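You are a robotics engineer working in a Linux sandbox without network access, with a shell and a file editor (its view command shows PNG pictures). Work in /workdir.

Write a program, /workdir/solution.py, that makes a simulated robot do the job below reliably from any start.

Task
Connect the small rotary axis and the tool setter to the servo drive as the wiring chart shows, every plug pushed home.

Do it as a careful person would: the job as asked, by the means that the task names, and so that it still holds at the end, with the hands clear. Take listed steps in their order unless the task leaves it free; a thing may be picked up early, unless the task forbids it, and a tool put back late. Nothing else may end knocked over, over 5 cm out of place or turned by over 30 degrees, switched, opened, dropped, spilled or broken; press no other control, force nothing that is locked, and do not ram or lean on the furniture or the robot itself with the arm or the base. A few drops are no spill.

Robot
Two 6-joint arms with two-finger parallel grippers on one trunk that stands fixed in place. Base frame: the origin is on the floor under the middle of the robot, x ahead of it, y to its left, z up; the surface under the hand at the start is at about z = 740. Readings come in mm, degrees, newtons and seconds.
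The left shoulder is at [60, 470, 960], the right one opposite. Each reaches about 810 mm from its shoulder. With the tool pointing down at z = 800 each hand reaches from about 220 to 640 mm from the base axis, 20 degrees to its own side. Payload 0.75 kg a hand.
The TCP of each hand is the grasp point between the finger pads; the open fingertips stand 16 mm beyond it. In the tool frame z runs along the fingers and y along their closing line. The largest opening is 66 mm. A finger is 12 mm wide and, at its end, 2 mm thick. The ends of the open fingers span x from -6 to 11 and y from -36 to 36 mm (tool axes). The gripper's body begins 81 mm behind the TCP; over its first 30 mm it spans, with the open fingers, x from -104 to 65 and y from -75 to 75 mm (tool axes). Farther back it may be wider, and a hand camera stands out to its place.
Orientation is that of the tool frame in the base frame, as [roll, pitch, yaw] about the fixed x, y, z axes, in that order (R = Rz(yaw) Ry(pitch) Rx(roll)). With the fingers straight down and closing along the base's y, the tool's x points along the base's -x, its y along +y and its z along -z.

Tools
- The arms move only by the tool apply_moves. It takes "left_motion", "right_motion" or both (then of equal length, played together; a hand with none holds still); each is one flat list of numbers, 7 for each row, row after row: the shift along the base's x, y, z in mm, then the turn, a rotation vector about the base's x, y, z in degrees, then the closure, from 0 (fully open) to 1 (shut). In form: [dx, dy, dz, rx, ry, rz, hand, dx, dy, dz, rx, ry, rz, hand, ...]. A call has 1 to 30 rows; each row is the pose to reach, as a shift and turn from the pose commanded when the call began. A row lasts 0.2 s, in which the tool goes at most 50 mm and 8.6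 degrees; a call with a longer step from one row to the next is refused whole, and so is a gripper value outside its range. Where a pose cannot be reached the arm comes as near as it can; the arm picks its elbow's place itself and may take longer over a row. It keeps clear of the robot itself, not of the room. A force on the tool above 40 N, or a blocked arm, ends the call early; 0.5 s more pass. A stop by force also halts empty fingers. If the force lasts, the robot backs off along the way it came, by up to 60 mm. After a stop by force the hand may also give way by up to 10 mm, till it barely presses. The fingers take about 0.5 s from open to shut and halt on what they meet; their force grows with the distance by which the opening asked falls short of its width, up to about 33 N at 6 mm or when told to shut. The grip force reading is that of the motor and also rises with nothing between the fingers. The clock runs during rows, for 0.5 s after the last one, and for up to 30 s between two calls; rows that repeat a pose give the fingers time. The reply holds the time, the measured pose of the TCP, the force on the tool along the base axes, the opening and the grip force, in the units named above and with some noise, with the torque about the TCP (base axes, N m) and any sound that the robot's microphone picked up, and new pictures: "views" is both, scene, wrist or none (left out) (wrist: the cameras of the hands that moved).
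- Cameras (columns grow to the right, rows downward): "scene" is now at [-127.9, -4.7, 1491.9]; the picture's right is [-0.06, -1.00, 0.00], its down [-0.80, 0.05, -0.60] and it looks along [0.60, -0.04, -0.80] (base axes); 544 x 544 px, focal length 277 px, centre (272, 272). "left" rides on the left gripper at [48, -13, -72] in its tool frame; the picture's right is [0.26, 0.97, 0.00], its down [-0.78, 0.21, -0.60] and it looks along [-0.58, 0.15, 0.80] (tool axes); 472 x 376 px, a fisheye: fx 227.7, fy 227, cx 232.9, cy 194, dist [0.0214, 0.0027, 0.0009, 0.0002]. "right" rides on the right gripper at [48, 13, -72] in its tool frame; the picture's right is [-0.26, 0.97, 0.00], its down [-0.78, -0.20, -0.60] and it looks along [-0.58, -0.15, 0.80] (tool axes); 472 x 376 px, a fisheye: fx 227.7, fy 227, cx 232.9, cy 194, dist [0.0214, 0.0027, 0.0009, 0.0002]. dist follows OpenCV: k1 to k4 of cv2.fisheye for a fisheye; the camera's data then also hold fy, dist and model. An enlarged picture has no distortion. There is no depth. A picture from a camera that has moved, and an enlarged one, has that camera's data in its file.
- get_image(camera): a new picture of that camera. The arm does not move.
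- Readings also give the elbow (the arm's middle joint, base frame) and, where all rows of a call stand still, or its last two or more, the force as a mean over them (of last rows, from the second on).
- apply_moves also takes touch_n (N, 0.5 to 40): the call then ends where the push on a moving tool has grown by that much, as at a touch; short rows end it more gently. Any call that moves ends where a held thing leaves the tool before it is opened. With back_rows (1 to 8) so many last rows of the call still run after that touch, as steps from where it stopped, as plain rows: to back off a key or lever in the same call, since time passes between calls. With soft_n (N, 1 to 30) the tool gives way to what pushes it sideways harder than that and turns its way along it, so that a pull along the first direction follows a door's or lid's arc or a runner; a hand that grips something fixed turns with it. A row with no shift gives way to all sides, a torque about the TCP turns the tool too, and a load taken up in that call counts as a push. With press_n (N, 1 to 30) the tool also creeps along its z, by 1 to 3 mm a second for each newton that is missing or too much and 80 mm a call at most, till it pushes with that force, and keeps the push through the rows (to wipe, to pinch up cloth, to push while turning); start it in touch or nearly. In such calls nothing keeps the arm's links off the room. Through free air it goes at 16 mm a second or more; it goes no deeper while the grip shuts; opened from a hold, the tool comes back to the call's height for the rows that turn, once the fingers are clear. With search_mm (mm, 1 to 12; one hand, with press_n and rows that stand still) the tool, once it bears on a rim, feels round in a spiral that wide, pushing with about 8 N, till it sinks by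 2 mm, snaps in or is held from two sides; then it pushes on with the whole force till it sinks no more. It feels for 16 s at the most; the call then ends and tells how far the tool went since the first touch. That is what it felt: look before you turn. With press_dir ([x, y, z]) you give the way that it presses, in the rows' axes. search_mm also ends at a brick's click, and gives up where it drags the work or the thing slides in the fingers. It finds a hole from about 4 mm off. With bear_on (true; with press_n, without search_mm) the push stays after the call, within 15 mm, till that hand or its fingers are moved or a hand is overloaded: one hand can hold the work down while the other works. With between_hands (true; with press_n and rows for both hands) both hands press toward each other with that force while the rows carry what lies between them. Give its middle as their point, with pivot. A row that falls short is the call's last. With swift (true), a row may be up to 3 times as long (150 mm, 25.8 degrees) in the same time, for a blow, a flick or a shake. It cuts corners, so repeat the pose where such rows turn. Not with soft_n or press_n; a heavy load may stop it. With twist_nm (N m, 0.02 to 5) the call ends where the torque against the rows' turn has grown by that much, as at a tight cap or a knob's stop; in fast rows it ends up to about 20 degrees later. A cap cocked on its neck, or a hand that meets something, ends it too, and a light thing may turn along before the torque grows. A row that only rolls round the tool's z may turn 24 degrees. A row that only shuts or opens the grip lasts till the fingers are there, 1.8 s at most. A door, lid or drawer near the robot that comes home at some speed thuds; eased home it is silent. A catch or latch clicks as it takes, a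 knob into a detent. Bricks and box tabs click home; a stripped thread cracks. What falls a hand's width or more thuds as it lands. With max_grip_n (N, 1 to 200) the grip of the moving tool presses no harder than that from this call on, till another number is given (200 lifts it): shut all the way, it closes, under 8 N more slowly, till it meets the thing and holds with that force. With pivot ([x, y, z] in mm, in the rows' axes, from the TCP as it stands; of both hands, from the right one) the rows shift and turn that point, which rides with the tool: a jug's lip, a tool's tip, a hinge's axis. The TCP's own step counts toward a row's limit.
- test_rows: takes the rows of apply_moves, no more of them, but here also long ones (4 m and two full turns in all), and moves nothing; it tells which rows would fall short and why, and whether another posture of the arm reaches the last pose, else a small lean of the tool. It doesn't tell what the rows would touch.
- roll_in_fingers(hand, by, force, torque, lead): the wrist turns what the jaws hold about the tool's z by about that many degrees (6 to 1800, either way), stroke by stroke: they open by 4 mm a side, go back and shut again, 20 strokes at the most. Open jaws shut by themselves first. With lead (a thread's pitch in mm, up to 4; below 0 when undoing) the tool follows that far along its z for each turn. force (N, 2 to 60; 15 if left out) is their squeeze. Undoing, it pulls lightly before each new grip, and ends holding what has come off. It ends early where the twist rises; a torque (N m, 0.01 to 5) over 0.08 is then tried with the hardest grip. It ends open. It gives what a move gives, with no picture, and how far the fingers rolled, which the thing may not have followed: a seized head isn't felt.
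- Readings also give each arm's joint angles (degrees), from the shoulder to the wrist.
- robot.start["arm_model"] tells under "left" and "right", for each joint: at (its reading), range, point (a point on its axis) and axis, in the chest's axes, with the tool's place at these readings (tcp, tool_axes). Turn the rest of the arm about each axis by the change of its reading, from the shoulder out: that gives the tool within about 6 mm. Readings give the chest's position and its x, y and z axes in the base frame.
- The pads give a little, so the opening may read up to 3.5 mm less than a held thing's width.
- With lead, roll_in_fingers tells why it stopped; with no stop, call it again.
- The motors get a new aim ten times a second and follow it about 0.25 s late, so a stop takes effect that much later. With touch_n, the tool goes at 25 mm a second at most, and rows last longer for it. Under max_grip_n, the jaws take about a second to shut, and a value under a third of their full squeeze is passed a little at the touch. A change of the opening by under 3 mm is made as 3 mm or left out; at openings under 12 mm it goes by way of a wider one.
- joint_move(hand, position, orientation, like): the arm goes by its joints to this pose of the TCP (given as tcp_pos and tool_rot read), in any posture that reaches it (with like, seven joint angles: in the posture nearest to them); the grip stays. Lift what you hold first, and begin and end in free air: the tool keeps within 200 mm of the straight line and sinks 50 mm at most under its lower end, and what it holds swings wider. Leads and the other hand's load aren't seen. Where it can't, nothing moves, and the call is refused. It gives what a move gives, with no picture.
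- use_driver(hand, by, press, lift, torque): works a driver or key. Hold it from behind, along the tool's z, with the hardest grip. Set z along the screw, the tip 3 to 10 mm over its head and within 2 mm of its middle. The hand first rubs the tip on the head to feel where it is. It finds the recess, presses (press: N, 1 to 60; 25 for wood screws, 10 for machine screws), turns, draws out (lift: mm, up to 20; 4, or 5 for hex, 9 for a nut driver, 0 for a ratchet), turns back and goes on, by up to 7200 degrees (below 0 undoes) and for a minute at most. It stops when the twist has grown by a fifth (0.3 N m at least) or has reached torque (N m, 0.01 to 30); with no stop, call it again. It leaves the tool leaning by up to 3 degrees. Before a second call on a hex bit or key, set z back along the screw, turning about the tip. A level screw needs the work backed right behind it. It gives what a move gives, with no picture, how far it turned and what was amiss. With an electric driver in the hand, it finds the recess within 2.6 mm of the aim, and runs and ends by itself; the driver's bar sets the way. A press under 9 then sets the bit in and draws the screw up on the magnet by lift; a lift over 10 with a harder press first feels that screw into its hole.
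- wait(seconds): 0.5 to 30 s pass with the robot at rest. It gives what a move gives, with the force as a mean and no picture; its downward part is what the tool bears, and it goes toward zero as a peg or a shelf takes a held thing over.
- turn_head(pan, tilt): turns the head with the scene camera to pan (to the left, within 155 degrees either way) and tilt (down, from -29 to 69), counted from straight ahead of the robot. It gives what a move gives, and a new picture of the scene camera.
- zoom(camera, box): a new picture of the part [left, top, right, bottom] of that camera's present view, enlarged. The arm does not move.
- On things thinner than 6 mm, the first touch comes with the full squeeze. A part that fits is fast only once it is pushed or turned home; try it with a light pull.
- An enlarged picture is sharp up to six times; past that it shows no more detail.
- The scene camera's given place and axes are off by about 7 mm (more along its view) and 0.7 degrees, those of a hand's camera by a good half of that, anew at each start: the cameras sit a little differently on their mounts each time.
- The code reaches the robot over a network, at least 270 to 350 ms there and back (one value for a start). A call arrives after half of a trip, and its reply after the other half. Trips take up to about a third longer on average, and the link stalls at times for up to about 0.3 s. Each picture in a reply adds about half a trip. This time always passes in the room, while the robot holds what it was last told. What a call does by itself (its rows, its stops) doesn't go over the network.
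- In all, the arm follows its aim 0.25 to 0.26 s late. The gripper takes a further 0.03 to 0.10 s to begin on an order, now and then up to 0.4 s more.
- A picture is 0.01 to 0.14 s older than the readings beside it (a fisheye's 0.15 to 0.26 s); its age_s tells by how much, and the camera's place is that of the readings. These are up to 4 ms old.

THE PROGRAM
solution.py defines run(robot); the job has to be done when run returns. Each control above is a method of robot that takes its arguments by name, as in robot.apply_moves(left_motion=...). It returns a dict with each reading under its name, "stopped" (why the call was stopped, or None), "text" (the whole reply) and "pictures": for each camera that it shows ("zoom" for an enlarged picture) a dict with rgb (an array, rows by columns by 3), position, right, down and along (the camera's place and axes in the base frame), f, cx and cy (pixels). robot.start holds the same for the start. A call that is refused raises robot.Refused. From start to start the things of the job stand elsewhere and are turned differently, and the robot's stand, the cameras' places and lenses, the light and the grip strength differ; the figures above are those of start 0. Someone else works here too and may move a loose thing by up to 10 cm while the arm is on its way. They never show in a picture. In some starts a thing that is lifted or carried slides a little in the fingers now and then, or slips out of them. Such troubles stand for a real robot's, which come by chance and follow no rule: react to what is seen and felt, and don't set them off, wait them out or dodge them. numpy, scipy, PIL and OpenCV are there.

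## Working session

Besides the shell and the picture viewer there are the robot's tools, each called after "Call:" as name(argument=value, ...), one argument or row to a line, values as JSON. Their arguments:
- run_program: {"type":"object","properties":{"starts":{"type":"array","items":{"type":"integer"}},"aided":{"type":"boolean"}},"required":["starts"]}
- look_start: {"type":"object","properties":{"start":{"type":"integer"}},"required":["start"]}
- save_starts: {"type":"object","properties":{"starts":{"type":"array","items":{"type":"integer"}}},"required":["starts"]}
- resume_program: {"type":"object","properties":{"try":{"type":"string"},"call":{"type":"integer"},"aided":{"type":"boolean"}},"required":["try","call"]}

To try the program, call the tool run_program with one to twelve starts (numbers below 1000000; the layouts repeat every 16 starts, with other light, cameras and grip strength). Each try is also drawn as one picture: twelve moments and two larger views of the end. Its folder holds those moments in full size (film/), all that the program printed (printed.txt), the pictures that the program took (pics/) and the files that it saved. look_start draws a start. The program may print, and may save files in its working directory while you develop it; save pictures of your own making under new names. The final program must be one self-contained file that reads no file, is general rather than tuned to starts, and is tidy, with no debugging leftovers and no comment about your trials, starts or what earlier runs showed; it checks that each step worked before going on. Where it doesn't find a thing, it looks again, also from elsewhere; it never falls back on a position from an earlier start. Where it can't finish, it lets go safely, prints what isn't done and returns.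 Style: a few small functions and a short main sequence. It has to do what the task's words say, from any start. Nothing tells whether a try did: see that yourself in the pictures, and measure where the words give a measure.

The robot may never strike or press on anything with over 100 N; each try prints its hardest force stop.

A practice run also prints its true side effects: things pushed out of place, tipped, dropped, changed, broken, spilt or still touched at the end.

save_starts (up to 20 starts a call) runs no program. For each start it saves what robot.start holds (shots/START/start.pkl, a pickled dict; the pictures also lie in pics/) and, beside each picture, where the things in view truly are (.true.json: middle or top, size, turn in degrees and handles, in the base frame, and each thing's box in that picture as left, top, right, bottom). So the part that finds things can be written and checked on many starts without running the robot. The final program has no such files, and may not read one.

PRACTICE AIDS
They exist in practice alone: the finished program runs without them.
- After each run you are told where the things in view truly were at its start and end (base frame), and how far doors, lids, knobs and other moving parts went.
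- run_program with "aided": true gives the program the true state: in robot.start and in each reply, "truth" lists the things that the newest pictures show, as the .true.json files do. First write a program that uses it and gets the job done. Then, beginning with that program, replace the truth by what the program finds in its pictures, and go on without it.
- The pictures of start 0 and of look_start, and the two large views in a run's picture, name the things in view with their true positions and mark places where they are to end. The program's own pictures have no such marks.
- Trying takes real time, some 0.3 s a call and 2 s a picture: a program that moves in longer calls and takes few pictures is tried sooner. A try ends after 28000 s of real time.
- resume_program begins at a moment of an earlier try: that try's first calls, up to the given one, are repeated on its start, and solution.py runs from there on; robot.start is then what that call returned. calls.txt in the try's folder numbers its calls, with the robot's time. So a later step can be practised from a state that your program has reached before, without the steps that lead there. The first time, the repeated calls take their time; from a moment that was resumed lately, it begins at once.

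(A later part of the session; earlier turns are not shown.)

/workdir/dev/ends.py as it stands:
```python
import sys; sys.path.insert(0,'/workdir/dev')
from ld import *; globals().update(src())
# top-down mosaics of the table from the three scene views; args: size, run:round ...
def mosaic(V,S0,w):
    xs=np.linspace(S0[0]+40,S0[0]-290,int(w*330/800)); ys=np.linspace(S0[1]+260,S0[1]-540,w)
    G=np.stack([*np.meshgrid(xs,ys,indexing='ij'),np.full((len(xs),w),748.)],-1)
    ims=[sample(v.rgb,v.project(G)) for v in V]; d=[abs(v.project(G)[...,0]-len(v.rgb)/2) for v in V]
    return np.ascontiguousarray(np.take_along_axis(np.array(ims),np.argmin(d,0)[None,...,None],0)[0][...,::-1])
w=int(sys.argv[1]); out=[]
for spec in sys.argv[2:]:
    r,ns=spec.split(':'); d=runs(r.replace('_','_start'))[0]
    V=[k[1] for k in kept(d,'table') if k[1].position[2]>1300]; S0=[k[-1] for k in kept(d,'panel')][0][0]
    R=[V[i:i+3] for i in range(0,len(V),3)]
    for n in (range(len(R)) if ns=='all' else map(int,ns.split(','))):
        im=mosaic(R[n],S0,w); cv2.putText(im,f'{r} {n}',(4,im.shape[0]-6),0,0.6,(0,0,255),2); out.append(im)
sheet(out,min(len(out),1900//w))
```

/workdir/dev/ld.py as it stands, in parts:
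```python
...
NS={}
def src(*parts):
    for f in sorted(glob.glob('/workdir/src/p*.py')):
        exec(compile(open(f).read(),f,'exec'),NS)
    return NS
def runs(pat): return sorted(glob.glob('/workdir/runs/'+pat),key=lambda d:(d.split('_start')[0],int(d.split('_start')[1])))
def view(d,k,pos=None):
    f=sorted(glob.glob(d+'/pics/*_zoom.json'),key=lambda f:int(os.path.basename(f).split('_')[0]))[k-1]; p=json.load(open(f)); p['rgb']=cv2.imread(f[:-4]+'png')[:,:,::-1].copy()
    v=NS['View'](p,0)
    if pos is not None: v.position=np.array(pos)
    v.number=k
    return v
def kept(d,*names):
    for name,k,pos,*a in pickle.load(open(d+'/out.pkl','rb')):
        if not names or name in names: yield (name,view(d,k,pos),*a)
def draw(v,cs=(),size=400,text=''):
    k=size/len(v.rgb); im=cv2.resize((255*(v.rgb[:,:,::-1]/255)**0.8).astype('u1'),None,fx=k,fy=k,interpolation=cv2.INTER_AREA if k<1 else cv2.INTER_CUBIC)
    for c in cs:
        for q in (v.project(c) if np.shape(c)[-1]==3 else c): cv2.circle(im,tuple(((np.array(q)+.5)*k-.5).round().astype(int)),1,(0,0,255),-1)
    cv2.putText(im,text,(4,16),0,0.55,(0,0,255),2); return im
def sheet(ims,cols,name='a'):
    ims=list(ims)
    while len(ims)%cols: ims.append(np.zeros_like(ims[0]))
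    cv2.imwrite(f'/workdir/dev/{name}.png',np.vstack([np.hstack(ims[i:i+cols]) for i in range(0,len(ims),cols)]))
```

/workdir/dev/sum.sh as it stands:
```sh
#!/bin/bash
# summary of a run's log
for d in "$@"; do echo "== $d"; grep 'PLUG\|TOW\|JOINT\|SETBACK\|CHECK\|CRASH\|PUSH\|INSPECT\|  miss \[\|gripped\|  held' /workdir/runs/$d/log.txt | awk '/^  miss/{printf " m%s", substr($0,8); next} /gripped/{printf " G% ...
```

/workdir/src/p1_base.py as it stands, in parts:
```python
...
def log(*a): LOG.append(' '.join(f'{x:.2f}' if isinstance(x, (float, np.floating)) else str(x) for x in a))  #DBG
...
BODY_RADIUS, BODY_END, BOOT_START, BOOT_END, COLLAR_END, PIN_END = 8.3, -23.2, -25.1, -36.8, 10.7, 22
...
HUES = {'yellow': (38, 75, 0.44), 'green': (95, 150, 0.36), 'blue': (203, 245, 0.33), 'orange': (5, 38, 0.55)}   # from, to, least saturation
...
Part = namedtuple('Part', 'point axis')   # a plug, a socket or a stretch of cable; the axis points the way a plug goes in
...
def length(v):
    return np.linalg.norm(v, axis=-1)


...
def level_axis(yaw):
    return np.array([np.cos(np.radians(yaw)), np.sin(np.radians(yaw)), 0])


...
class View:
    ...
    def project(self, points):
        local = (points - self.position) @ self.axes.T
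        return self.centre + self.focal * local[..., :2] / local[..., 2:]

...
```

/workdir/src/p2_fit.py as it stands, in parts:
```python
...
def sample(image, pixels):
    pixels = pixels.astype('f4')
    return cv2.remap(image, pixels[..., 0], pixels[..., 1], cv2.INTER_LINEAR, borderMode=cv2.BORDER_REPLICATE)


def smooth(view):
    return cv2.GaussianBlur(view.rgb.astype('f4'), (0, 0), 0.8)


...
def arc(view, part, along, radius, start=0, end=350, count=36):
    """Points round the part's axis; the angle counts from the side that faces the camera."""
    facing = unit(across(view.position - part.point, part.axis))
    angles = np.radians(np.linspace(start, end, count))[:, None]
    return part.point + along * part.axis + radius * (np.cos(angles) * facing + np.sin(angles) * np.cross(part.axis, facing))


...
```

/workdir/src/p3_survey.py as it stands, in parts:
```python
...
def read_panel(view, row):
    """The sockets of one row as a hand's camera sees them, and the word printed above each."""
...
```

```bash
cd /workdir; dev/sum.sh 030_start53 030_start58 | cut -c1-200; python3 dev/ends.py 470 030_53:all 030_58:0,1,2,3,4,5,6,7
```

```text
== 030_start53

PLUG yellow [431.4 -3.8 748.3] left along -9 tilt 25 roll 18 m[ 2. -2.7 -1.8] G[ 5.5 0.6 13. ] h(-8,25,13 r0) h(-7,26,14 r0)
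 PUSH yellow left True st0 home=False 14.25
CHECK yellow left home=True 11.25
TOW blue [ 467.8 -363.4 748.3] right at [ 472.5 -319.6 742. ] 90.72 tilt 0 roll -24 by [-75 32 0] 0.00
PLUG orange [ 287. -189.2 748.3] right along -9 tilt 25 roll 0 m[ 0.1 -1.5 1.6] G[ 3.8 -3. 9.7]
PLUG orange [298. 303.1 748.3] left along -9 tilt 25 roll 0 m[-1.1 -0. 1.6] G[3.8 1.2 9.6] [- h(-9,24,9 r0) h(-11,23,9 r-15) h(-9,24,10 r0)
 PUSH orange right True st10 home=True 10.75 h(-10,23,10 r-15)
 PUSH orange left True st0 home=True 11.50
PLUG green [ 433.2 -278.8 748.3] right along -9 tilt 13 roll 12 m[ 1.7 -0.7 0.7] G[ 4.4 -2.5 12.7]
PLUG green [324.9 200.5 748.3] left along -9 tilt 25 roll 0 m[1.1 0.4 1.9] G[3.9 1.8 9.7] [- h(-9,13,12 r0) h(-9,24,9 r0) h(-9,13,12 r0)
 PUSH green right False st14 home=True 12.75 h(-8,24,10 r0)
 PUSH green left True st0 home=True 12.50
TOW blue [481.9 101.2 748.3] left at [466.4 45.9 742. ] 63.56 tilt 15 roll -18 by [-100 0 0] 0.00
PLUG blue [ 395.3 -336.5 748.3] right along -9 tilt 25 roll 0 m[ 1. -2.9 0.4] G[ 3.8 -2.3 9.5]
PLUG blue [449. 66.5 748.3] left along -9 tilt 25 roll 0 m[-0.1 -1. 0.5] G[3.8 0.7 9.6] [-
SETBACK a plug was not carried freely: its lead pulls
CHECK green left home=False None
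PLUG green [409.8 79.4 748.3] left along -9 tilt 25 roll 0 m[ 3.5 0.3 -0.6] G[3.7 0.7 9.3] [- h(-5,26,10 r0) h(-5,26,9 r0)
 PUSH green left True st8 home=True 12.25
TOW blue [409.9 97.7 748.3] right at [404.9 -3.5 742. ] 29.36 tilt 30 roll 0 by [-100 -128 0] -50.00
PLUG blue [ 398. -369.6 748.3] right along -9 tilt 25 roll 0 m[ 1.2 -1.5 0.3] G[ 3.9 -2.3 9.8]
PLUG blue [381.5 -91.3 748.3] left along -9 tilt 13 roll -18
SETBACK the blue plug is not where it was
TOW blue [381.1 -90.9 748.3] right at [ 310.4 -127.7 742. ] -17.56 tilt 0 roll 0 by [-50 32 0] 0.00
SETBACK the right hand did not get a grip
TOW blue [393.8 -75.3 748.3] right at [ 340.2 -136.2 742. ] 5.84 tilt 0 roll 0 by [-75 32 0] 0.00
PLUG blue [ 403.5 -374.1 748.3] right along -9 tilt 25 roll 0 m[ 3. -1.2 -0. ] G[ 4. -1.9 10. ]
PLUG blue [360.1 -91.8 748.3] left along -9 tilt 25 roll -12
SETBACK the blue plug is not where it was
PLUG blue [ 411.6 -385.2 748.3] right along -9 tilt 25 roll 0 m[ 1.2 -0.1 1. ] G[ 3.8 -1.6 9.6]
PLUG blue [381.2 -78.5 748.3] left along -9 tilt 25 roll -12 m[ 1.6 -1.3 1.4] G[ 4.8 1.3 11.7]
SETBACK another lead lies over the blue plug

== 030_start58

TOW yellow [466.8 93.5 748.3] left at [465. 137.5 742. ] -80.32 tilt 0 roll 24 by [-75 32 0] 0.00
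PLUG yellow [400. 123.1 748.3] left along -9 tilt 25 roll 0 m[ 2.9 -2.8 1. ] G[ 3.9 2.5 10. ] h(-8,24,10 r0) h(-8,24,10 r0)
 PUSH yellow left False st23 home=True 11.50
PLUG orange [245. -62.3 748.3] right along -9 tilt 13 roll -18 m[-2.7 -1.2 0.7] G[ 4.3 -1.5 13.5]
PLUG orange [375.5 408.9 748.3] left along -9 tilt 25 roll 0 m[1.7 3. 0.4] G[ 4. 1.5 10. ] h(-15,11,13 r0) h(-7,25,9 r0) h(-12,11,13 r0)
 PUSH orange right True st0 home=True 11.25 h(-7,25,10 r0)
 PUSH orange left True st0 home=True 11.00
TOW blue [ 372. -204.4 748.3] right at [ 380.6 -161.2 742. ] -93.95 tilt 0 roll 0 by [-50 128 0] 0.00
TOW blue [448. 296.1 748.3] right at [418.8 42.2 742. ] 50.98 tilt 30 roll 0 by [-75 -96 0] 0.00
PLUG blue [ 383.5 -233. 748.3] right along -9 tilt 25 roll 0 m[ 1.8 -0.5 0.1] G[ 3.8 -1.2 9.5]
PLUG blue [424.5 176.7 748.3] left along -9 tilt 25 roll -6 m[1.4 0.6 0. ] G[ 4.1 1.4 10.1] h(-8,24,9 r0) h(-8,24,10 r0) h(-8,24,9 r0)
 PUSH blue right True st0 home=True 11.00 h(-9,25,10 r0)
 PUSH blue left True st0 home=True 11.50
SETBACK an end of the green lead was not found
SETBACK an end of the green lead was not found
SETBACK an end of the green lead was not found
SETBACK an end of the green lead was not found
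SETBACK an end of the green lead was not found
SETBACK an end of the green lead was not found
SETBACK an end of the green lead was not found
SETBACK an end of the green lead was not found
SETBACK an end of the green lead was not found
```

View /workdir/dev/a.png

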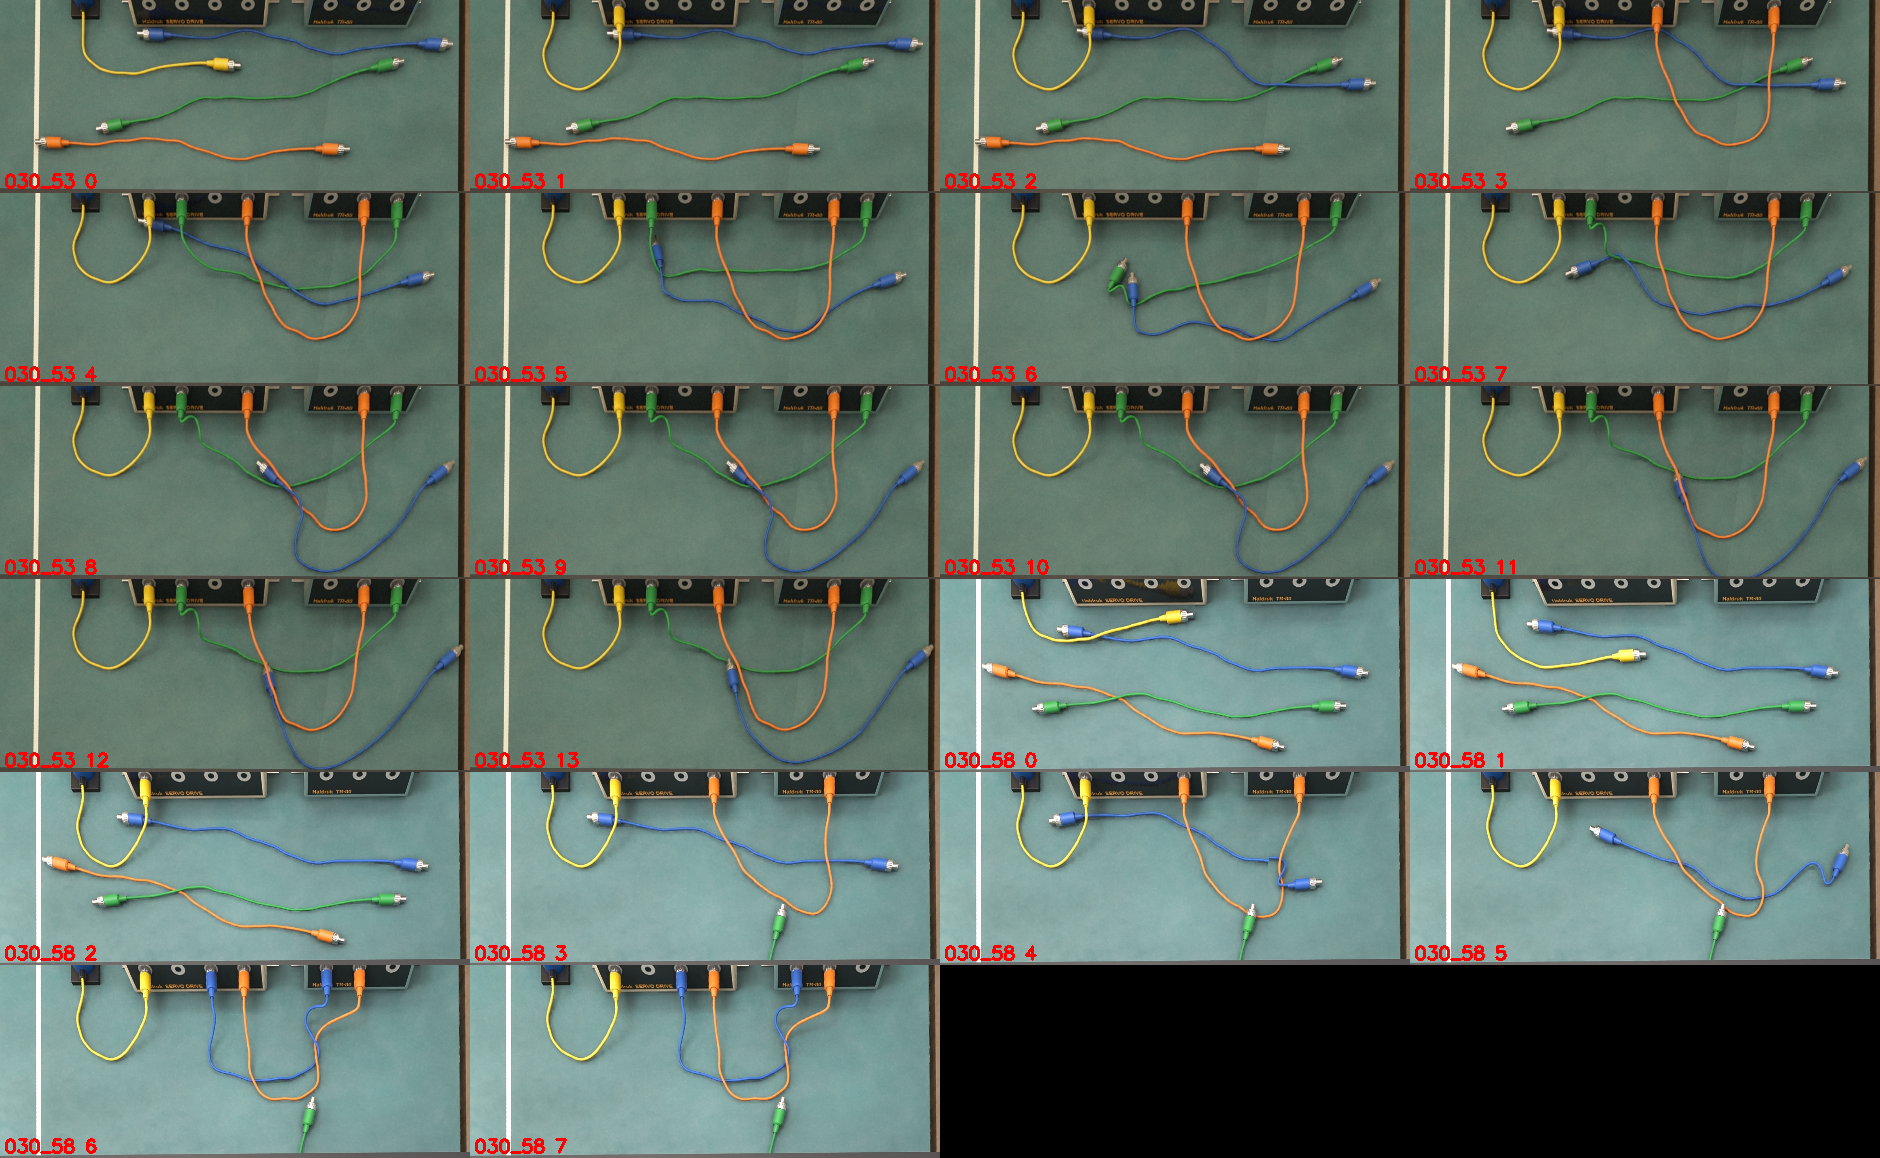

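```bash
cd /workdir; for s in 53 58 52; do echo == $s; grep '  loose blue\|  rank\|  cost' runs/030_start$s/log.txt | head -17 | cut -c1-150; done; dev/sum.sh 030_start55 030_start57 030_start52 | cut -c1-200; python3 dev/ends.py 470 030_55:0,1,2,3,4,5,6,7 030_57:0,1,2,3,4,5,6,12 030_52:0,1,2,3,4,5,6,7
```

```text
== 53
  loose blue [ 467.8 -363.4  748.3] -90 0.93
  loose blue [484.1 128.6 748.3] 90 0.93
  rank yellow [0.  1.  1.  0.9] green [0.  2.  1.  1.1] blue [0.  2.  1.  0.8] orange [0.  2.  1.  0.6]
  cost [1.4]
  loose blue [ 467.8 -363.4  748.3] -90 0.93
  loose blue [483.2 125.1 748.3] 90 0.83
  rank green [0.  2.  1.  0.4] blue [0.  2.  0.  0.1] orange [0.  2.  1.  0.2]
  cost [6.3, 31.2]
  loose blue [ 398.1 -334.7  748.3] -90 0.92
  loose blue [485.6 124.  748.3] 84 0.56
  rank green [0.  2.  1.  0.6] blue [1.  2.  0.  0.1] orange [0.  2.  1.  0.2]
  cost [0.0, 0.5]
  loose blue [ 398.1 -334.7  748.3] -90 0.92
  loose blue [485.6 124.  748.3] 84 0.57
  rank green [0.  2.  1.  0.5] blue [1. 2. 0. 0.]
  cost [1.4, 0.0]
  loose blue [ 396.7 -332.5  748.3] -78 0.91
== 58
  loose blue [ 371.8 -204.8  748.3] -96 0.91
  loose blue [441.7 282.7 748.3] 84 0.85
  rank yellow [0.  1.  1.  0.4] green [0.  2.  1.  1.1] blue [0.  2.  1.  0.9] orange [0.  2.  1.  0.8]
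  cost [12.5]
  loose blue [450.3 282.2 748.3] 84 0.92
  loose blue [ 372.1 -204.4  748.3] -96 0.91
  rank yellow [0.  1.  1.  0.4] green [0.  2.  1.  0.8] blue [0.  2.  1.  0.6] orange [0.  2.  1.  0.4]
  cost [0.0]
  loose blue [ 372.  -204.4  748.3] -96 0.91
  loose blue [450.3 282.4 748.3] 84 0.69
  rank green [0.  2.  1.  0.2] blue [1. 2. 0. 0.] orange [0.  2.  1.  0.1]
  cost [2.0, 0.1]
  loose blue [ 372.  -204.4  748.3] -96 0.91
  loose blue [450.3 282.2 748.3] 84 0.69
  rank green [1.  2.  1.  0.2] blue [1.  2.  0.  0.1]
  loose blue [ 372.  -204.4  748.3] -96 0.91
  loose blue [ 356.7 -636.2  748.3] -72 0.84
== 52
  loose blue [536.  259.6 748.3] 84 0.94
  loose blue [ 533.6 -240.   748.3] -90 0.93
  rank yellow [0.  1.  1.  0.9] green [0. 2. 1. 1.] blue [0.  2.  1.  0.9] orange [0.  2.  1.  1.1]
  cost [1.8]
  loose blue [ 533.6 -240.5  748.3] -90 0.93
  loose blue [535.4 255.  748.3] 84 0.86
  rank green [0.  2.  1.  0.3] blue [0.  2.  0.  0.1] orange [0.  2.  1.  0.3]
  cost [11.4, 26.1]
  loose blue [ 445.9 -213.8  748.3] -102 0.93
  loose blue [542.4 256.4 748.3] 90 0.68
  rank green [0.  2.  1.  0.4] blue [1.  2.  0.  0.1] orange [0.  2.  1.  0.3]
  cost [0.2, 4.3]
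  loose blue [ 445.9 -213.4  748.3] -102 0.94
  loose blue [542.4 256.4 748.3] 90 0.68
  rank green [0.  2.  1.  0.4] blue [1.  2.  0.  0.1]
  cost [0.7, 0.0]
  loose blue [ 445.9 -213.4  748.3] -102 0.93
== 030_start55

PLUG orange [ 256.7 -352.8 748.3] right along -9 tilt 25 roll 0 m[ 1.2 -1.9 -0.5] G[3.4 0.6 8.6] [-
PLUG orange [241. 143.3 748.3] left along -9 tilt 25 roll 18 m[0.3 2.4 1.5] G[ 5.5 0.2 13.1] h(-7,24,9 r0) h(-12,24,13 r-35) h(-8,20,9 r0)
 PUSH orange right True st0 home=True 10.75 h(-12,24,13 r-35)
 PUSH orange left True st0 home=True 11.50
PLUG blue [ 385.3 -317.9 748.3] right along -9 tilt 25 roll 0 m[ 2.5 -1.6 -0.7] G[3.3 0.4 8.6] [-
PLUG blue [318. 173.2 748.3] left along -9 tilt 25 roll 0 m[-0.4 1.5 1.2] G[3.8 0.2 9.5] [- h(-6,25,8 r0) h(-9,25,9 r-15) h(-6,25,9 r0)
 PUSH blue right True st0 home=True 10.25 h(-9,22,10 r-20)
 PUSH blue left True st11 home=True 11.75
PLUG green [ 426.4 -350.4 748.3] right along -9 tilt 13 roll 12 m[ 0.1 -1.5 -1.2] G[ 4. 0.7 11.1]
PLUG green [473.4 143.4 748.3] left along -9 tilt 13 roll -18 m[-0.8 2.3 0.4] G[ 4.4 0.3 12.5] h(-7,6,14 r35) h(-10,15,12 r-10) h(-6,6,14 r35)
 PUSH green right False st25
SETBACK the green plug has moved too far in the fingers
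PLUG green [ 380.2 -321.9 748.3] right along -9 tilt 25 roll 0 m[ 0.5 0.6 -0.5] G[ 3.2 -1.4 8.2]
PLUG green [391.5 -26.7 748.3] left along -9 tilt 30 roll 0 m[ 3.8 1.2 -1.2] G[3.6 0.9 9. ] [- h(-8,18,12 r0) h(-6,31,8 r0) h(-9,18,13 r0)
 PUSH green right True st0 home=True 10.50 h(-5,31,9 r0)
 PUSH green left True st0 home=True 10.75
TOW yellow [432.1 -71.9 748.3] left at [437.3 54.9 742. ] -88.51 tilt 15 roll 12 by [-50 64 0] 0.00
PLUG yellow [420.4 13.5 748.3] left along -9 tilt 25 roll 6 m[ 3.3 -4.7 -1.7]
SETBACK the left hand did not get a grip
SETBACK an end of the yellow lead was not found
SETBACK an end of the yellow lead was not found
SETBACK an end of the yellow lead was not found
SETBACK an end of the yellow lead was not found
SETBACK an end of the yellow lead was not found
SETBACK an end of the yellow lead was not found
SETBACK an end of the yellow lead was not found

== 030_start57

TOW yellow [448.5 16.5 748.3] left at [459.2 101.5 742. ] -93.25 tilt 0 roll 18 by [-50 32 0] 0.00
TOW yellow [461.4 50.6 748.3] left at [445.7 91.7 742. ] -62.72 tilt 30 roll 6 by [-50 32 0] -25.00
PLUG yellow [422.1 78.3 748.3] left along -5 tilt 25 roll 0 m[-3.7 1.7 1. ] G[3.1 1.1 8. ] [- h(-8,25,8 r0) h(-8,25,8 r0)
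 PUSH yellow left True st0 home=True 11.25
PLUG green [ 461.8 -133.6 748.3] right along -9 tilt 25 roll 18 m[-0.8 -1.5 0.5] G[ 4.8 0.2 11.7]
PLUG green [358.9 345.3 748.3] left along -9 tilt 25 roll 0 m[-1.5 1.1 0.9] G[3.6 0.5 9.2] [- h(-12,25,11 r0) h(-8,24,9 r0) h(-11,25,12 r0)
 PUSH green right True st0 home=True 12.25 h(-9,24,9 r0)
 PUSH green left True st0 home=True 11.25
PLUG orange [ 253.7 -219.4 748.3] right along -9 tilt 25 roll -12 m[-1.2 -2.7 2.1] G[ 4.9 0.3 12. ]
PLUG orange [277.2 274.3 748.3] left along -9 tilt 25 roll 0 m[-1.3 -0.2 0.3] G[3.4 0.4 8.6] [- h(-12,24,11 r0) h(-10,24,8 r0) h(-10,23,12 r0)
 PUSH orange right True st0 home=True 11.25 h(-11,24,9 r0)
 PUSH orange left True st0 home=True 11.00
SETBACK an end of the blue lead was not found
TOW blue [ 400.6 -224.8 748.3] right at [ 406.6 -125.3 742. ] -86.09 tilt 0 roll 0 by [-100 96 0] 0.00
PLUG blue [ 388. -697.6 748.3] right along -9 tilt 25 roll 0
SETBACK the blue plug is not where it was
PLUG blue [ 380.1 -670.5 748.3] right along -9 tilt 25 roll 0
SETBACK the blue plug is not where it was
PLUG blue [ 380. -670. 748.3] right along -9 tilt 13 roll 0
SETBACK the blue plug is not where it was
SETBACK an end of the blue lead was not found
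PLUG blue [ 380. -671. 748.3] right along -9 tilt 25 roll 12
SETBACK the blue plug is not where it was
PLUG blue [ 388.6 -697.6 748.3] right along -9 tilt 13 roll 0
SETBACK the blue plug is not where it was
SETBACK an end of the blue lead was not found

== 030_start52

PLUG yellow [505.1 65.9 748.3] left along -9 tilt 19 roll 18 m[ 2.1 -1.8 -0.8] G[ 5.1 1.9 13.4] h(-10,20,13 r0) h(-9,20,13 r0)
 PUSH yellow left True st0 home=True 11.25
TOW blue [ 533.6 -240.5 748.3] right at [ 538.5 -196.6 742. ] 91.19 tilt 30 roll -24 by [-75 32 0] -25.00
JOINT_MOVE right
PLUG orange [ 328.3 -209.5 748.3] right along -9 tilt 25 roll 0 m[-1.3 -2. 1.8] G[ 3.6 -1.3 9.3]
PLUG orange [336.8 284.4 748.3] left along -5 tilt 25 roll 0 m[ 0.5 -1.7 2.7] G[4. 2. 9.8] [- h(-9,24,9 r0) h(-7,28,9 r0) h(-8,24,10 r0)
 PUSH orange right True st0 home=True 10.75 h(-7,29,10 r0)
 PUSH orange left True st0 home=True 11.25
PLUG green [ 376.5 -110.2 748.3] right along -9 tilt 25 roll 0 m[-1. -1.2 1.4] G[ 3.8 -1.6 9.6]
PLUG green [302.3 383.2 748.3] left along -9 tilt 25 roll 0 m[-0.2 1.2 1.5] G[3.9 2.1 9.7] [- h(-10,25,9 r0) h(-10,25,9 r0) h(-9,25,10 r0)
 PUSH green right True st0 home=True 11.00 h(-9,25,10 r0)
 PUSH green left True st0 home=True 11.00
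TOW blue [542.4 256.4 748.3] right at [489.1 7.5 742. ] 47.53 tilt 30 roll 0 by [-150 -160 0] -25.00
JOINT_MOVE right
CHECK orange right home=False None
CHECK green right home=False None
PLUG orange [ 391.4 -198.8 748.3] right along -9 tilt 13 roll -18 m[-3.5 -0.2 -5.6] G[ 3.4 -1.2 8.9] h(-12,12,8 r0) h(-11,13,10 r0)
 PUSH orange right True st0 home=True 10.75
PLUG green [ 419.5 -163. 748.3] right along -5 tilt 25 roll 0 m[ 3. -2.9 0.5] G[ 3.9 -0.8 9.7] h(-3,25,10 r0) h(-3,25,10 r0)
 PUSH green right True st0 home=True 10.25
TOW blue [504. 85.7 748.3] right at [493.5 28.6 742. ] 67.50 tilt 30 roll -6 by [-75 0 0] 0.00
CHECK orange left home=False 14.75 m[4. 3.6 4.9] m[3.9 3.6 3. ] G[ 4.7 1.1 11.4] h(-8,22,12 r0)
 PUSH orange left True st0 home=True 11.25
SETBACK an end of the blue lead was not found
PLUG blue [ 519.4 -258.2 748.3] right along -9 tilt 25 roll 6 m[ 2. -0.6 -0.8] G[ 4.1 -1.1 10.3]
PLUG blue [455.8 82.7 748.3] left along -9 tilt 13 roll -12 m[-0.4 -0. 1.9] G[ 4.3 2. 12.1]
SETBACK another lead lies over the blue plug
TOW blue [469.3 93.1 748.3] right at [445.5 10.6 742. ] 74.32 tilt 30 roll 0 by [-75 0 0] 0.00
PLUG blue [ 528.1 -273.9 748.3] right along -9 tilt 25 roll 12 m[ 2.4 -4.7 -1.5] G[ 4.7 -1.1 11.4]
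PLUG blue [458.6 44.9 748.3] left along -5 tilt 25 roll 0 m[-0.8 0.5 1.1] G[1.8 1.5 5.6] [- h(-7,25,11 r5) h(-5,28,5 r0) h(-7,26,12 r5)
 PUSH blue right True st0 home=True 10.50 h(-5,28,6 r0)
 PUSH blue left True st0 home=True 11.25
```

View /workdir/dev/a.png

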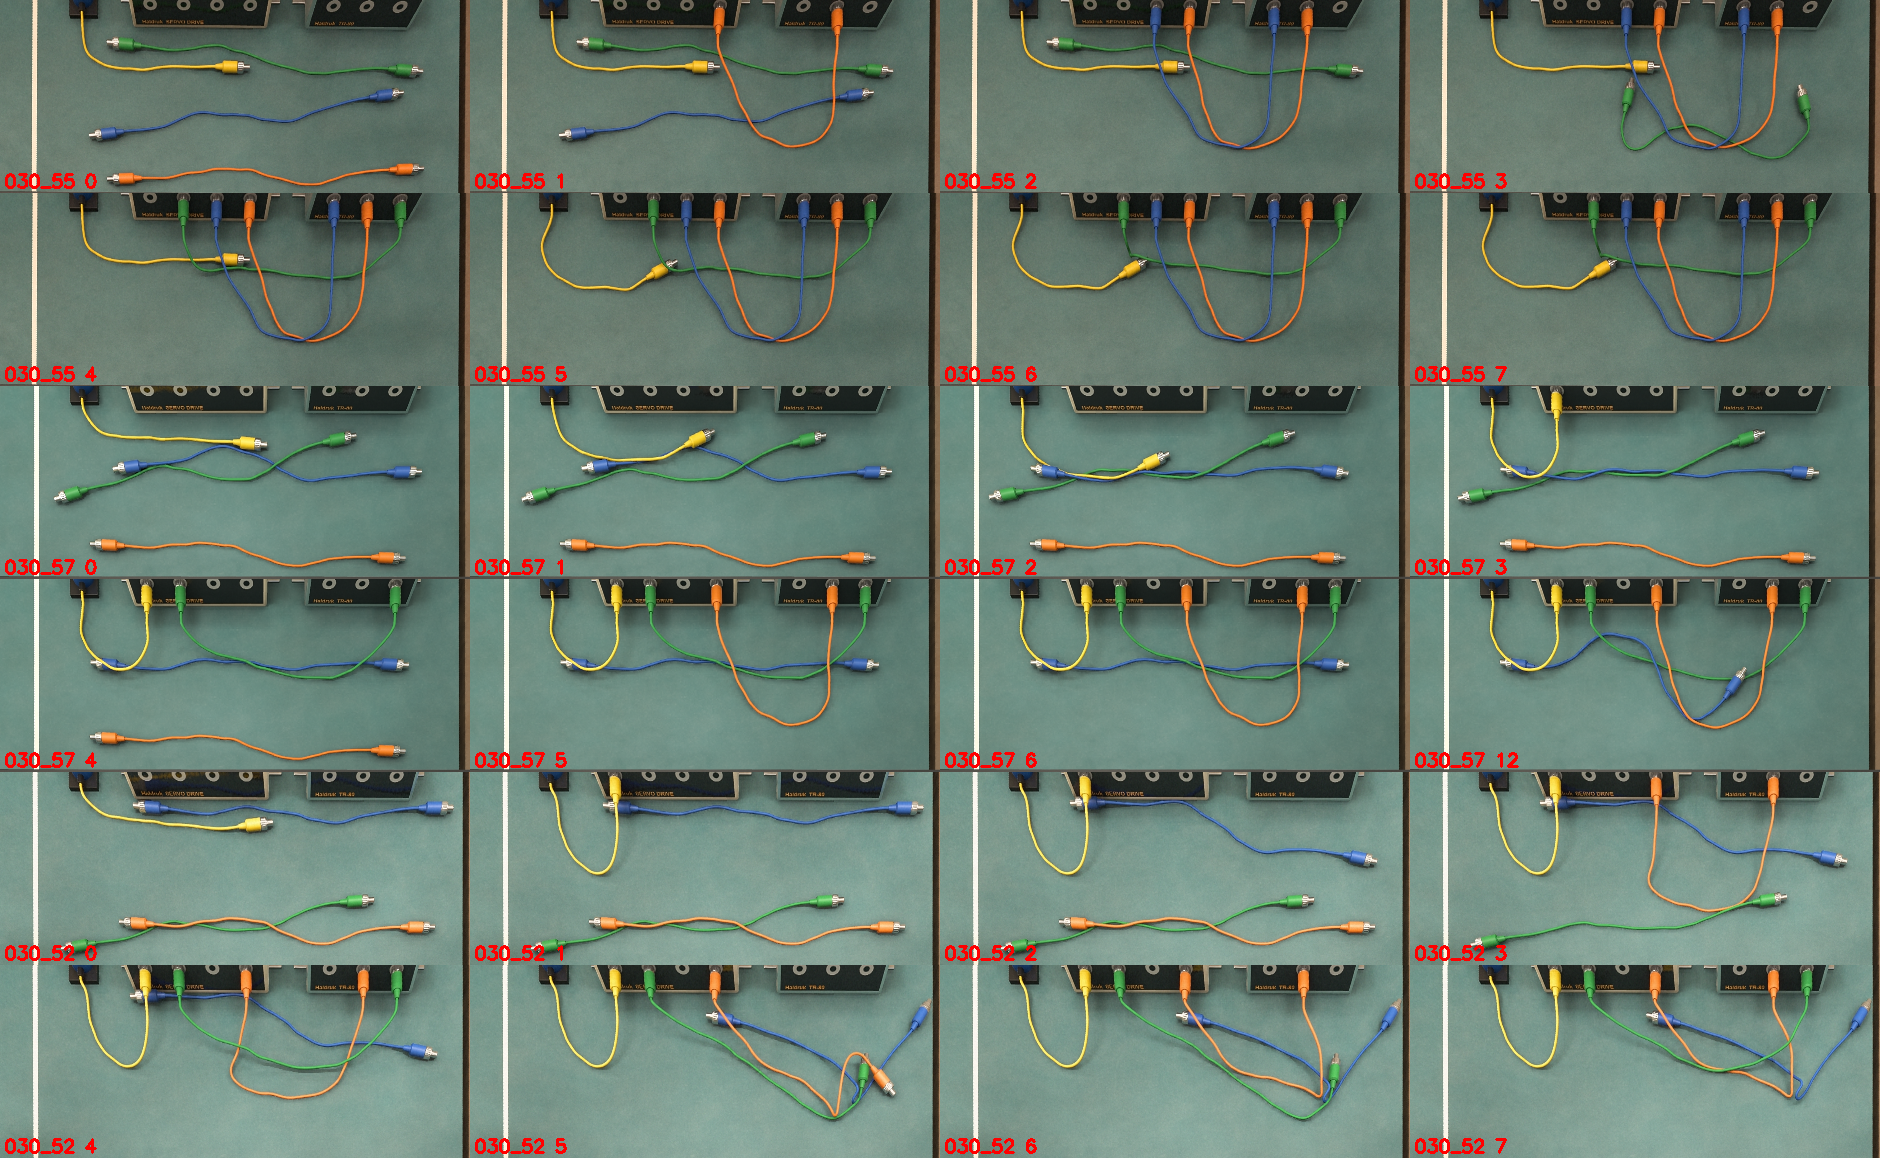

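```bash
cd /workdir; grep -A22 '^TOW blue \[542' runs/030_start52/log.txt | cut -c1-210; grep 'likeness' runs/030_start*/log.txt | cut -c1-150; cat > dev/t34.py <<'E'
import sys; sys.path.insert(0,'/workdir/dev')
from ld import *; globals().update(src())
# hue / saturation of the plugs in the first table views, per run
for d in runs(sys.argv[1]):
    V=[k[1] for k in kept(d,'table') if k[1].position[2]>1300][:3]
    L=[l for l in open(d+'/log.txt')]; i=[k for k,l in enumerate(L) if l.startswith('  rank')][0]
    out={}
    for l in L[:i]:
        if l.startswith('  loose'):
            c=l.split()[1]; p=np.array(l.split('[')[1].split(']')[0].split(),float); ax=level_axis(float(l.split(']')[1].split()[0]))
            v=min(V,key=lambda v:length(v.project(p)-len(v.rgb)/2))
            back=np.array([arc(v,Part(p,ax),a,BODY_RADIUS,-55,55) for a in range(-20,-2)])
            h,s,val=cv2.split(cv2.cvtColor(sample(smooth(v),v.project(back)),cv2.COLOR_RGB2HSV))
            out[c]=f'{c[0]} h{np.percentile(h,[10,50,90]).round().astype(int)} s{np.median(s):.2f} v{np.median(val):.0f}'
    print(d[-11:],*[out.get(c,'-') for c in HUES],sep=' | ')
E
python3 dev/t34.py '030*'
```

```text
TOW blue [542.4 256.4 748.3] right at [489.1   7.5 742. ] 47.53 tilt 30 roll 0 by [-150 -160    0] -25.00
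    r t: 432.2 by [ 164.9  466.3 -193.3] [ 11.8 -29.3  45.9] p [442.9  -6.2 864.8] F [-2.  -3.5  0.5] gap 20.30 0.00
    r t: 433.6 by [ 21.3  10.6 -58.7] [ 0.1 -0.2  0.7] p [459.7   7.6 807.6] F [-3.2 -3.7  1. ] gap 20.30 0.00
  cable #99 [494.1   3.2 742. ] 49.46
    r t: 435.6 by [ 19.6  -7.6 -21.5] [0.3 0.1 1.5] p [479.3  -0.4 786. ] F [-2.4 -2.6  1.1] gap 20.30 0.10
  cable #100 [495.1   2.4 742. ] 50.11
    r t: 437.2 by [13.1 -0.5 -9.9] [-0.4  0.1 -0.3] p [492.9  -0.3 775.8] F [-3.5 -3.7  0.4] gap 20.30 0.00
    r t: 438.2 by [-0.5 -0.6 -7.7] [-0.3  0.3  0.2] p [492.5  -1.4 767.2] F [-3.6 -2.6  0.7] gap 20.30 0.10
    r t: 440.1 by [ -0.1   0.5 -23.1] [ 0.3 -0.4  0. ] p [494.   -0.1 763.7] F [-1.5 -1.5  1.2] gap 20.30 0.10 stopped in row 5 (right hand): the force on the tool changed by as much as was asked; the 
    r t: 441.4 by [-0. -0. -0.] [0. 0. 0.] p [494.6   0.4 764.2] F [ 0.8 -0.2  0.3] gap 11.20 0.10
    r t: 442.6 by [-0. -0. -0.] [0. 0. 0.] p [494.5   0.2 764.1] F [-0.3  0.  -0.3] gap 2.40 33.00
    r t: 444.5 by [-22.5   0.   35. ] [0. 0. 0.] p [472.8  -2.5 782.7] F [ 3.5  3.8 -1.1] gap 2.40 33.00
    r t: 450.5 by [ -22.5 -128.     0. ] [0. 0. 0.] p [ 445.9 -126.5  793.9] F [ 3.2  3.  -1. ] gap 2.40 32.90
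    r t: 456.1 by [-105.  -32.    0.] [ -0.  -0. -25.] p [ 359.3 -153.5  815.5] F [ 6.8  2.4 -1.9] gap 2.10 33.10 heard: pop stopped in row 22 (right hand): the force on the tool changed by as much as was asked
    r t: 458.7 by [ -0.  -0. -40.] [0. 0. 0.] p [ 360.7 -150.8  782.7] F [2.5 0.6 2.2] gap 2.10 33.40
    r t: 460.0 by [0. 0. 0.] [0. 0. 0.] p [ 359.9 -149.1  781.4] F [0.7 2.4 0.7] gap 29.00 0.10
    r t: 461.6 by [  0.   0. 100.] [0. 0. 0.] p [ 361.7 -149.8  865.4] F [18.3 11.6 -9.6] gap 28.70 0.10
    r t: 462.9 by [ -81.6 -320.2  194.5] [ -6.6  31.5 -26.3] p [ 362.7 -163.9  885.9] F [-0.9 -2.1  0.3] gap 29.00 0.00 heard: pop, thud stopped in row 3 (right hand): the force on the tool passed its limit at 
JOINT_MOVE right
  sockets [ 84.1  83.6 -17.   82.8 -18.3 -17.3 -18.3] [-0.9  0.9 -0.   1.8 -0.  -0.  -0. ]
CHECK orange right
    r t: 470.8 by [ 226.2  363.  -166.8] [  0.3 -26.6  -0.1] p [ 509.5 -109.   887.1] F [-2.9 -4.   0.1] gap 40.20 0.00
    r t: 472.0 by [  1.1   5.5 -36.7] [ 0.4  0.5 -0.4] p [ 512.1 -101.1  854.7] F [-0.4  0.4  0.2] gap 40.20 0.00
runs/030_start48/log.txt:likeness [92.6 89.7 89.5  6.9 81.9 86.1 87.9] [70.4 72.8 77.3  7.4 16.9 17.1 17.7]
runs/030_start48/log.txt:likeness [93.7 92.6 91.1 12.  85.9 88.8 93. ] [72.1 75.2 77.8  4.1 17.5 14.5 16.7]
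runs/030_start48/log.txt:likeness [94.4 93.4 93.2 91.3 85.9 88.4 91.1] [75.  78.8 77.2 59.4 19.7 22.2 13.9]
runs/030_start50/log.txt:likeness [83.1 90.8 90.7 84.  91.6 96.9 90.1] [63.9 73.8 76.9 56.6 15.9 14.1 14.9]
runs/030_start52/log.txt:likeness [85.  95.3 92.4 87.  91.7 97.1 94.3] [67.4 79.6 76.1 61.  12.1 12.7 17.3]
runs/030_start53/log.txt:likeness [90.4 96.1 93.7 93.9 89.3 91.5 88.8] [72.7 79.9 82.3 63.9 12.8 17.5 21.2]
runs/030_start55/log.txt:likeness [97.1 97.7 95.8 94.5 91.5 89.2 94.1] [74.7 82.4 82.  61.9 15.4 21.5 15.6]
runs/030_start57/log.txt:likeness [87.6 90.  90.2 82.2 96.3 96.8 91. ] [66.3 74.9 77.8 57.8 15.9 17.5 16.6]
runs/030_start58/log.txt:likeness [84.5 93.3 91.5 88.4 95.9 96.6 84.7] [65.  78.6 77.2 58.6 16.  17.1 16. ]
runs/030_start59/log.txt:likeness [78.8 89.9 87.1 87.3 96.2 98.1 92.3] [65.6 76.4 74.6 56.  15.2 17.4 19.7]
runs/030_start61/log.txt:likeness [88.7 93.7 91.8 86.2 94.2 95.9 88.4] [68.3 74.  78.8 62.5 14.4 13.1 16.1]
runs/030_start63/log.txt:likeness [83.7 91.7 88.  82.5 97.7 97.8 98.1] [68.2 72.6 76.7 58.8 15.9 15.7 16.9]
030_start48 | y h[45 46 47] s0.84 v232 | g h[119 123 126] s0.54 v148 | b h[217 219 219] s0.62 v160 | o h[24 25 26] s0.84 v222
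030_start50 | y h[46 54 57] s0.60 v254 | g h[123 126 129] s0.55 v177 | b h[219 219 222] s0.62 v194 | o h[25 28 30] s0.66 v254
030_start52 | y h[46 53 57] s0.56 v250 | g h[118 123 125] s0.54 v194 | b h[217 218 221] s0.60 v202 | o h[26 29 31] s0.63 v250
030_start53 | y h[45 47 48] s0.76 v237 | g h[119 122 123] s0.56 v143 | b h[218 220 222] s0.57 v135 | o h[25 25 26] s0.80 v235
030_start55 | - | g h[113 119 121] s0.52 v141 | b h[218 219 222] s0.62 v150 | o h[23 24 25] s0.87 v243
030_start57 | y h[47 51 54] s0.72 v253 | g h[122 125 126] s0.54 v173 | b h[217 218 219] s0.60 v185 | o h[26 28 28] s0.72 v252
030_start58 | y h[47 54 60] s0.72 v254 | g h[125 127 130] s0.52 v197 | b h[219 220 221] s0.58 v229 | o h[25 32 34] s0.68 v254
030_start59 | y h[45 48 53] s0.72 v252 | g h[114 119 122] s0.49 v197 | b h[217 219 221] s0.54 v206 | o h[24 29 32] s0.62 v254
030_start61 | y h[45 45 46] s0.86 v208 | g h[116 122 124] s0.56 v136 | b h[216 219 221] s0.59 v135 | o h[24 25 25] s0.84 v215
030_start63 | y h[48 49 51] s0.78 v231 | g h[126 128 129] s0.54 v181 | b h[218 218 220] s0.64 v206 | o h[26 30 32] s0.60 v247
```

```bash
cd /workdir; cat > dev/t35.py <<'E'
import sys; sys.path.insert(0,'/workdir/dev')
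from ld import *; globals().update(src())
from multiprocessing import Pool
def px(v,plug):
    back=np.array([arc(v,plug,a,BODY_RADIUS,-55,55,12) for a in range(-20,-2,2)])
    return cv2.cvtColor(sample(smooth(v),v.project(back)),cv2.COLOR_RGB2HSV).reshape(-1,3)
def one(d):
    out={'yellow':[],'orange':[]}
    if not os.path.exists(d+'/log.txt'): return out
    K=pickle.load(open(d+'/out.pkl','rb')); n=0
    for name,k,pos,*a in K:
        if name=='plug' and a[0] in out and a[4]>0.6:
            n+=1
            if n%3==0: out[a[0]].append(px(view(d,k,pos),Part(*a[3])))
    V=[view(d,k,pos) for name,k,pos,*a in [x for x in K if x[0]=='table'][:3]]
    for l in open(d+'/log.txt'):
        if l.startswith('  rank'): break
        if l.startswith('  loose') and l.split()[1] in out:
            p=np.array(l.split('[')[1].split(']')[0].split(),float); ax=level_axis(float(l.split(']')[1].split()[0]))
            out[l.split()[1]]+=[px(min(V,key=lambda v:length(v.project(p)-len(v.rgb)/2)),Part(p,ax))]*3
    return out
if __name__=='__main__':
    R=Pool(2).map(one,runs('02[567]*')+runs('030*'))
    P={c:np.vstack([x for r in R for x in r[c]]) for c in ('yellow','orange')}
    for lo,hi in ((30,80),(80,150),(150,225),(225,240),(240,248),(248,251),(251,253),(253,254),(254,256)):
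        s=f'v {lo}-{hi}'
        for c,q in (('yellow',[1,5,25,50]),('orange',[50,75,95,99])):
            p=P[c]; p=p[(p[:,2]>=lo)&(p[:,2]<hi)&(p[:,1]>0.25)]; s+=f' | {c} n{len(p)} {np.percentile(p[:,0],q).round()}'
        print(s)
E
python3 dev/t35.py; cat > dev/t36.py <<'E'
import sys; sys.path.insert(0,'/workdir/dev')
from ld import *; globals().update(src())
ims=[]
for _,v,row in kept(runs(sys.argv[1])[0],'panel'):
    if len(row)==4:
        NS['PATCHES'].clear(); read_panel(v,row); im=draw(v,[],600)
        P=np.hstack([cv2.resize(np.clip(p*255/p.max(),0,255).astype('u1'),(150,54)) for p in NS['PATCHES']])
        ims.append(np.vstack([im,cv2.cvtColor(P,cv2.COLOR_GRAY2BGR)]))
sheet(ims,len(ims))
E
python3 dev/t36.py 030_start48
```

```text
v 30-80 | yellow n5083 [38. 40. 42. 43.] | orange n9381 [22. 23. 25. 29.]
v 80-150 | yellow n10549 [39. 40. 42. 43.] | orange n18151 [22. 24. 26. 27.]
v 150-225 | yellow n7682 [40. 42. 44. 46.] | orange n22202 [25. 26. 28. 29.]
v 225-240 | yellow n2157 [42. 43. 45. 47.] | orange n9269 [26. 28. 30. 31.]
v 240-248 | yellow n1772 [43. 44. 47. 49.] | orange n8807 [28. 30. 32. 33.]
v 248-251 | yellow n707 [44. 46. 48. 51.] | orange n3243 [28. 30. 32. 33.]
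v 251-253 | yellow n417 [44. 45. 49. 51.] | orange n2277 [27. 28. 31. 38.]
v 253-254 | yellow n403 [45. 46. 49. 51.] | orange n2326 [28. 30. 42. 48.]
v 254-256 | yellow n2027 [46. 47. 52. 54.] | orange n8795 [29. 32. 47. 51.]
```

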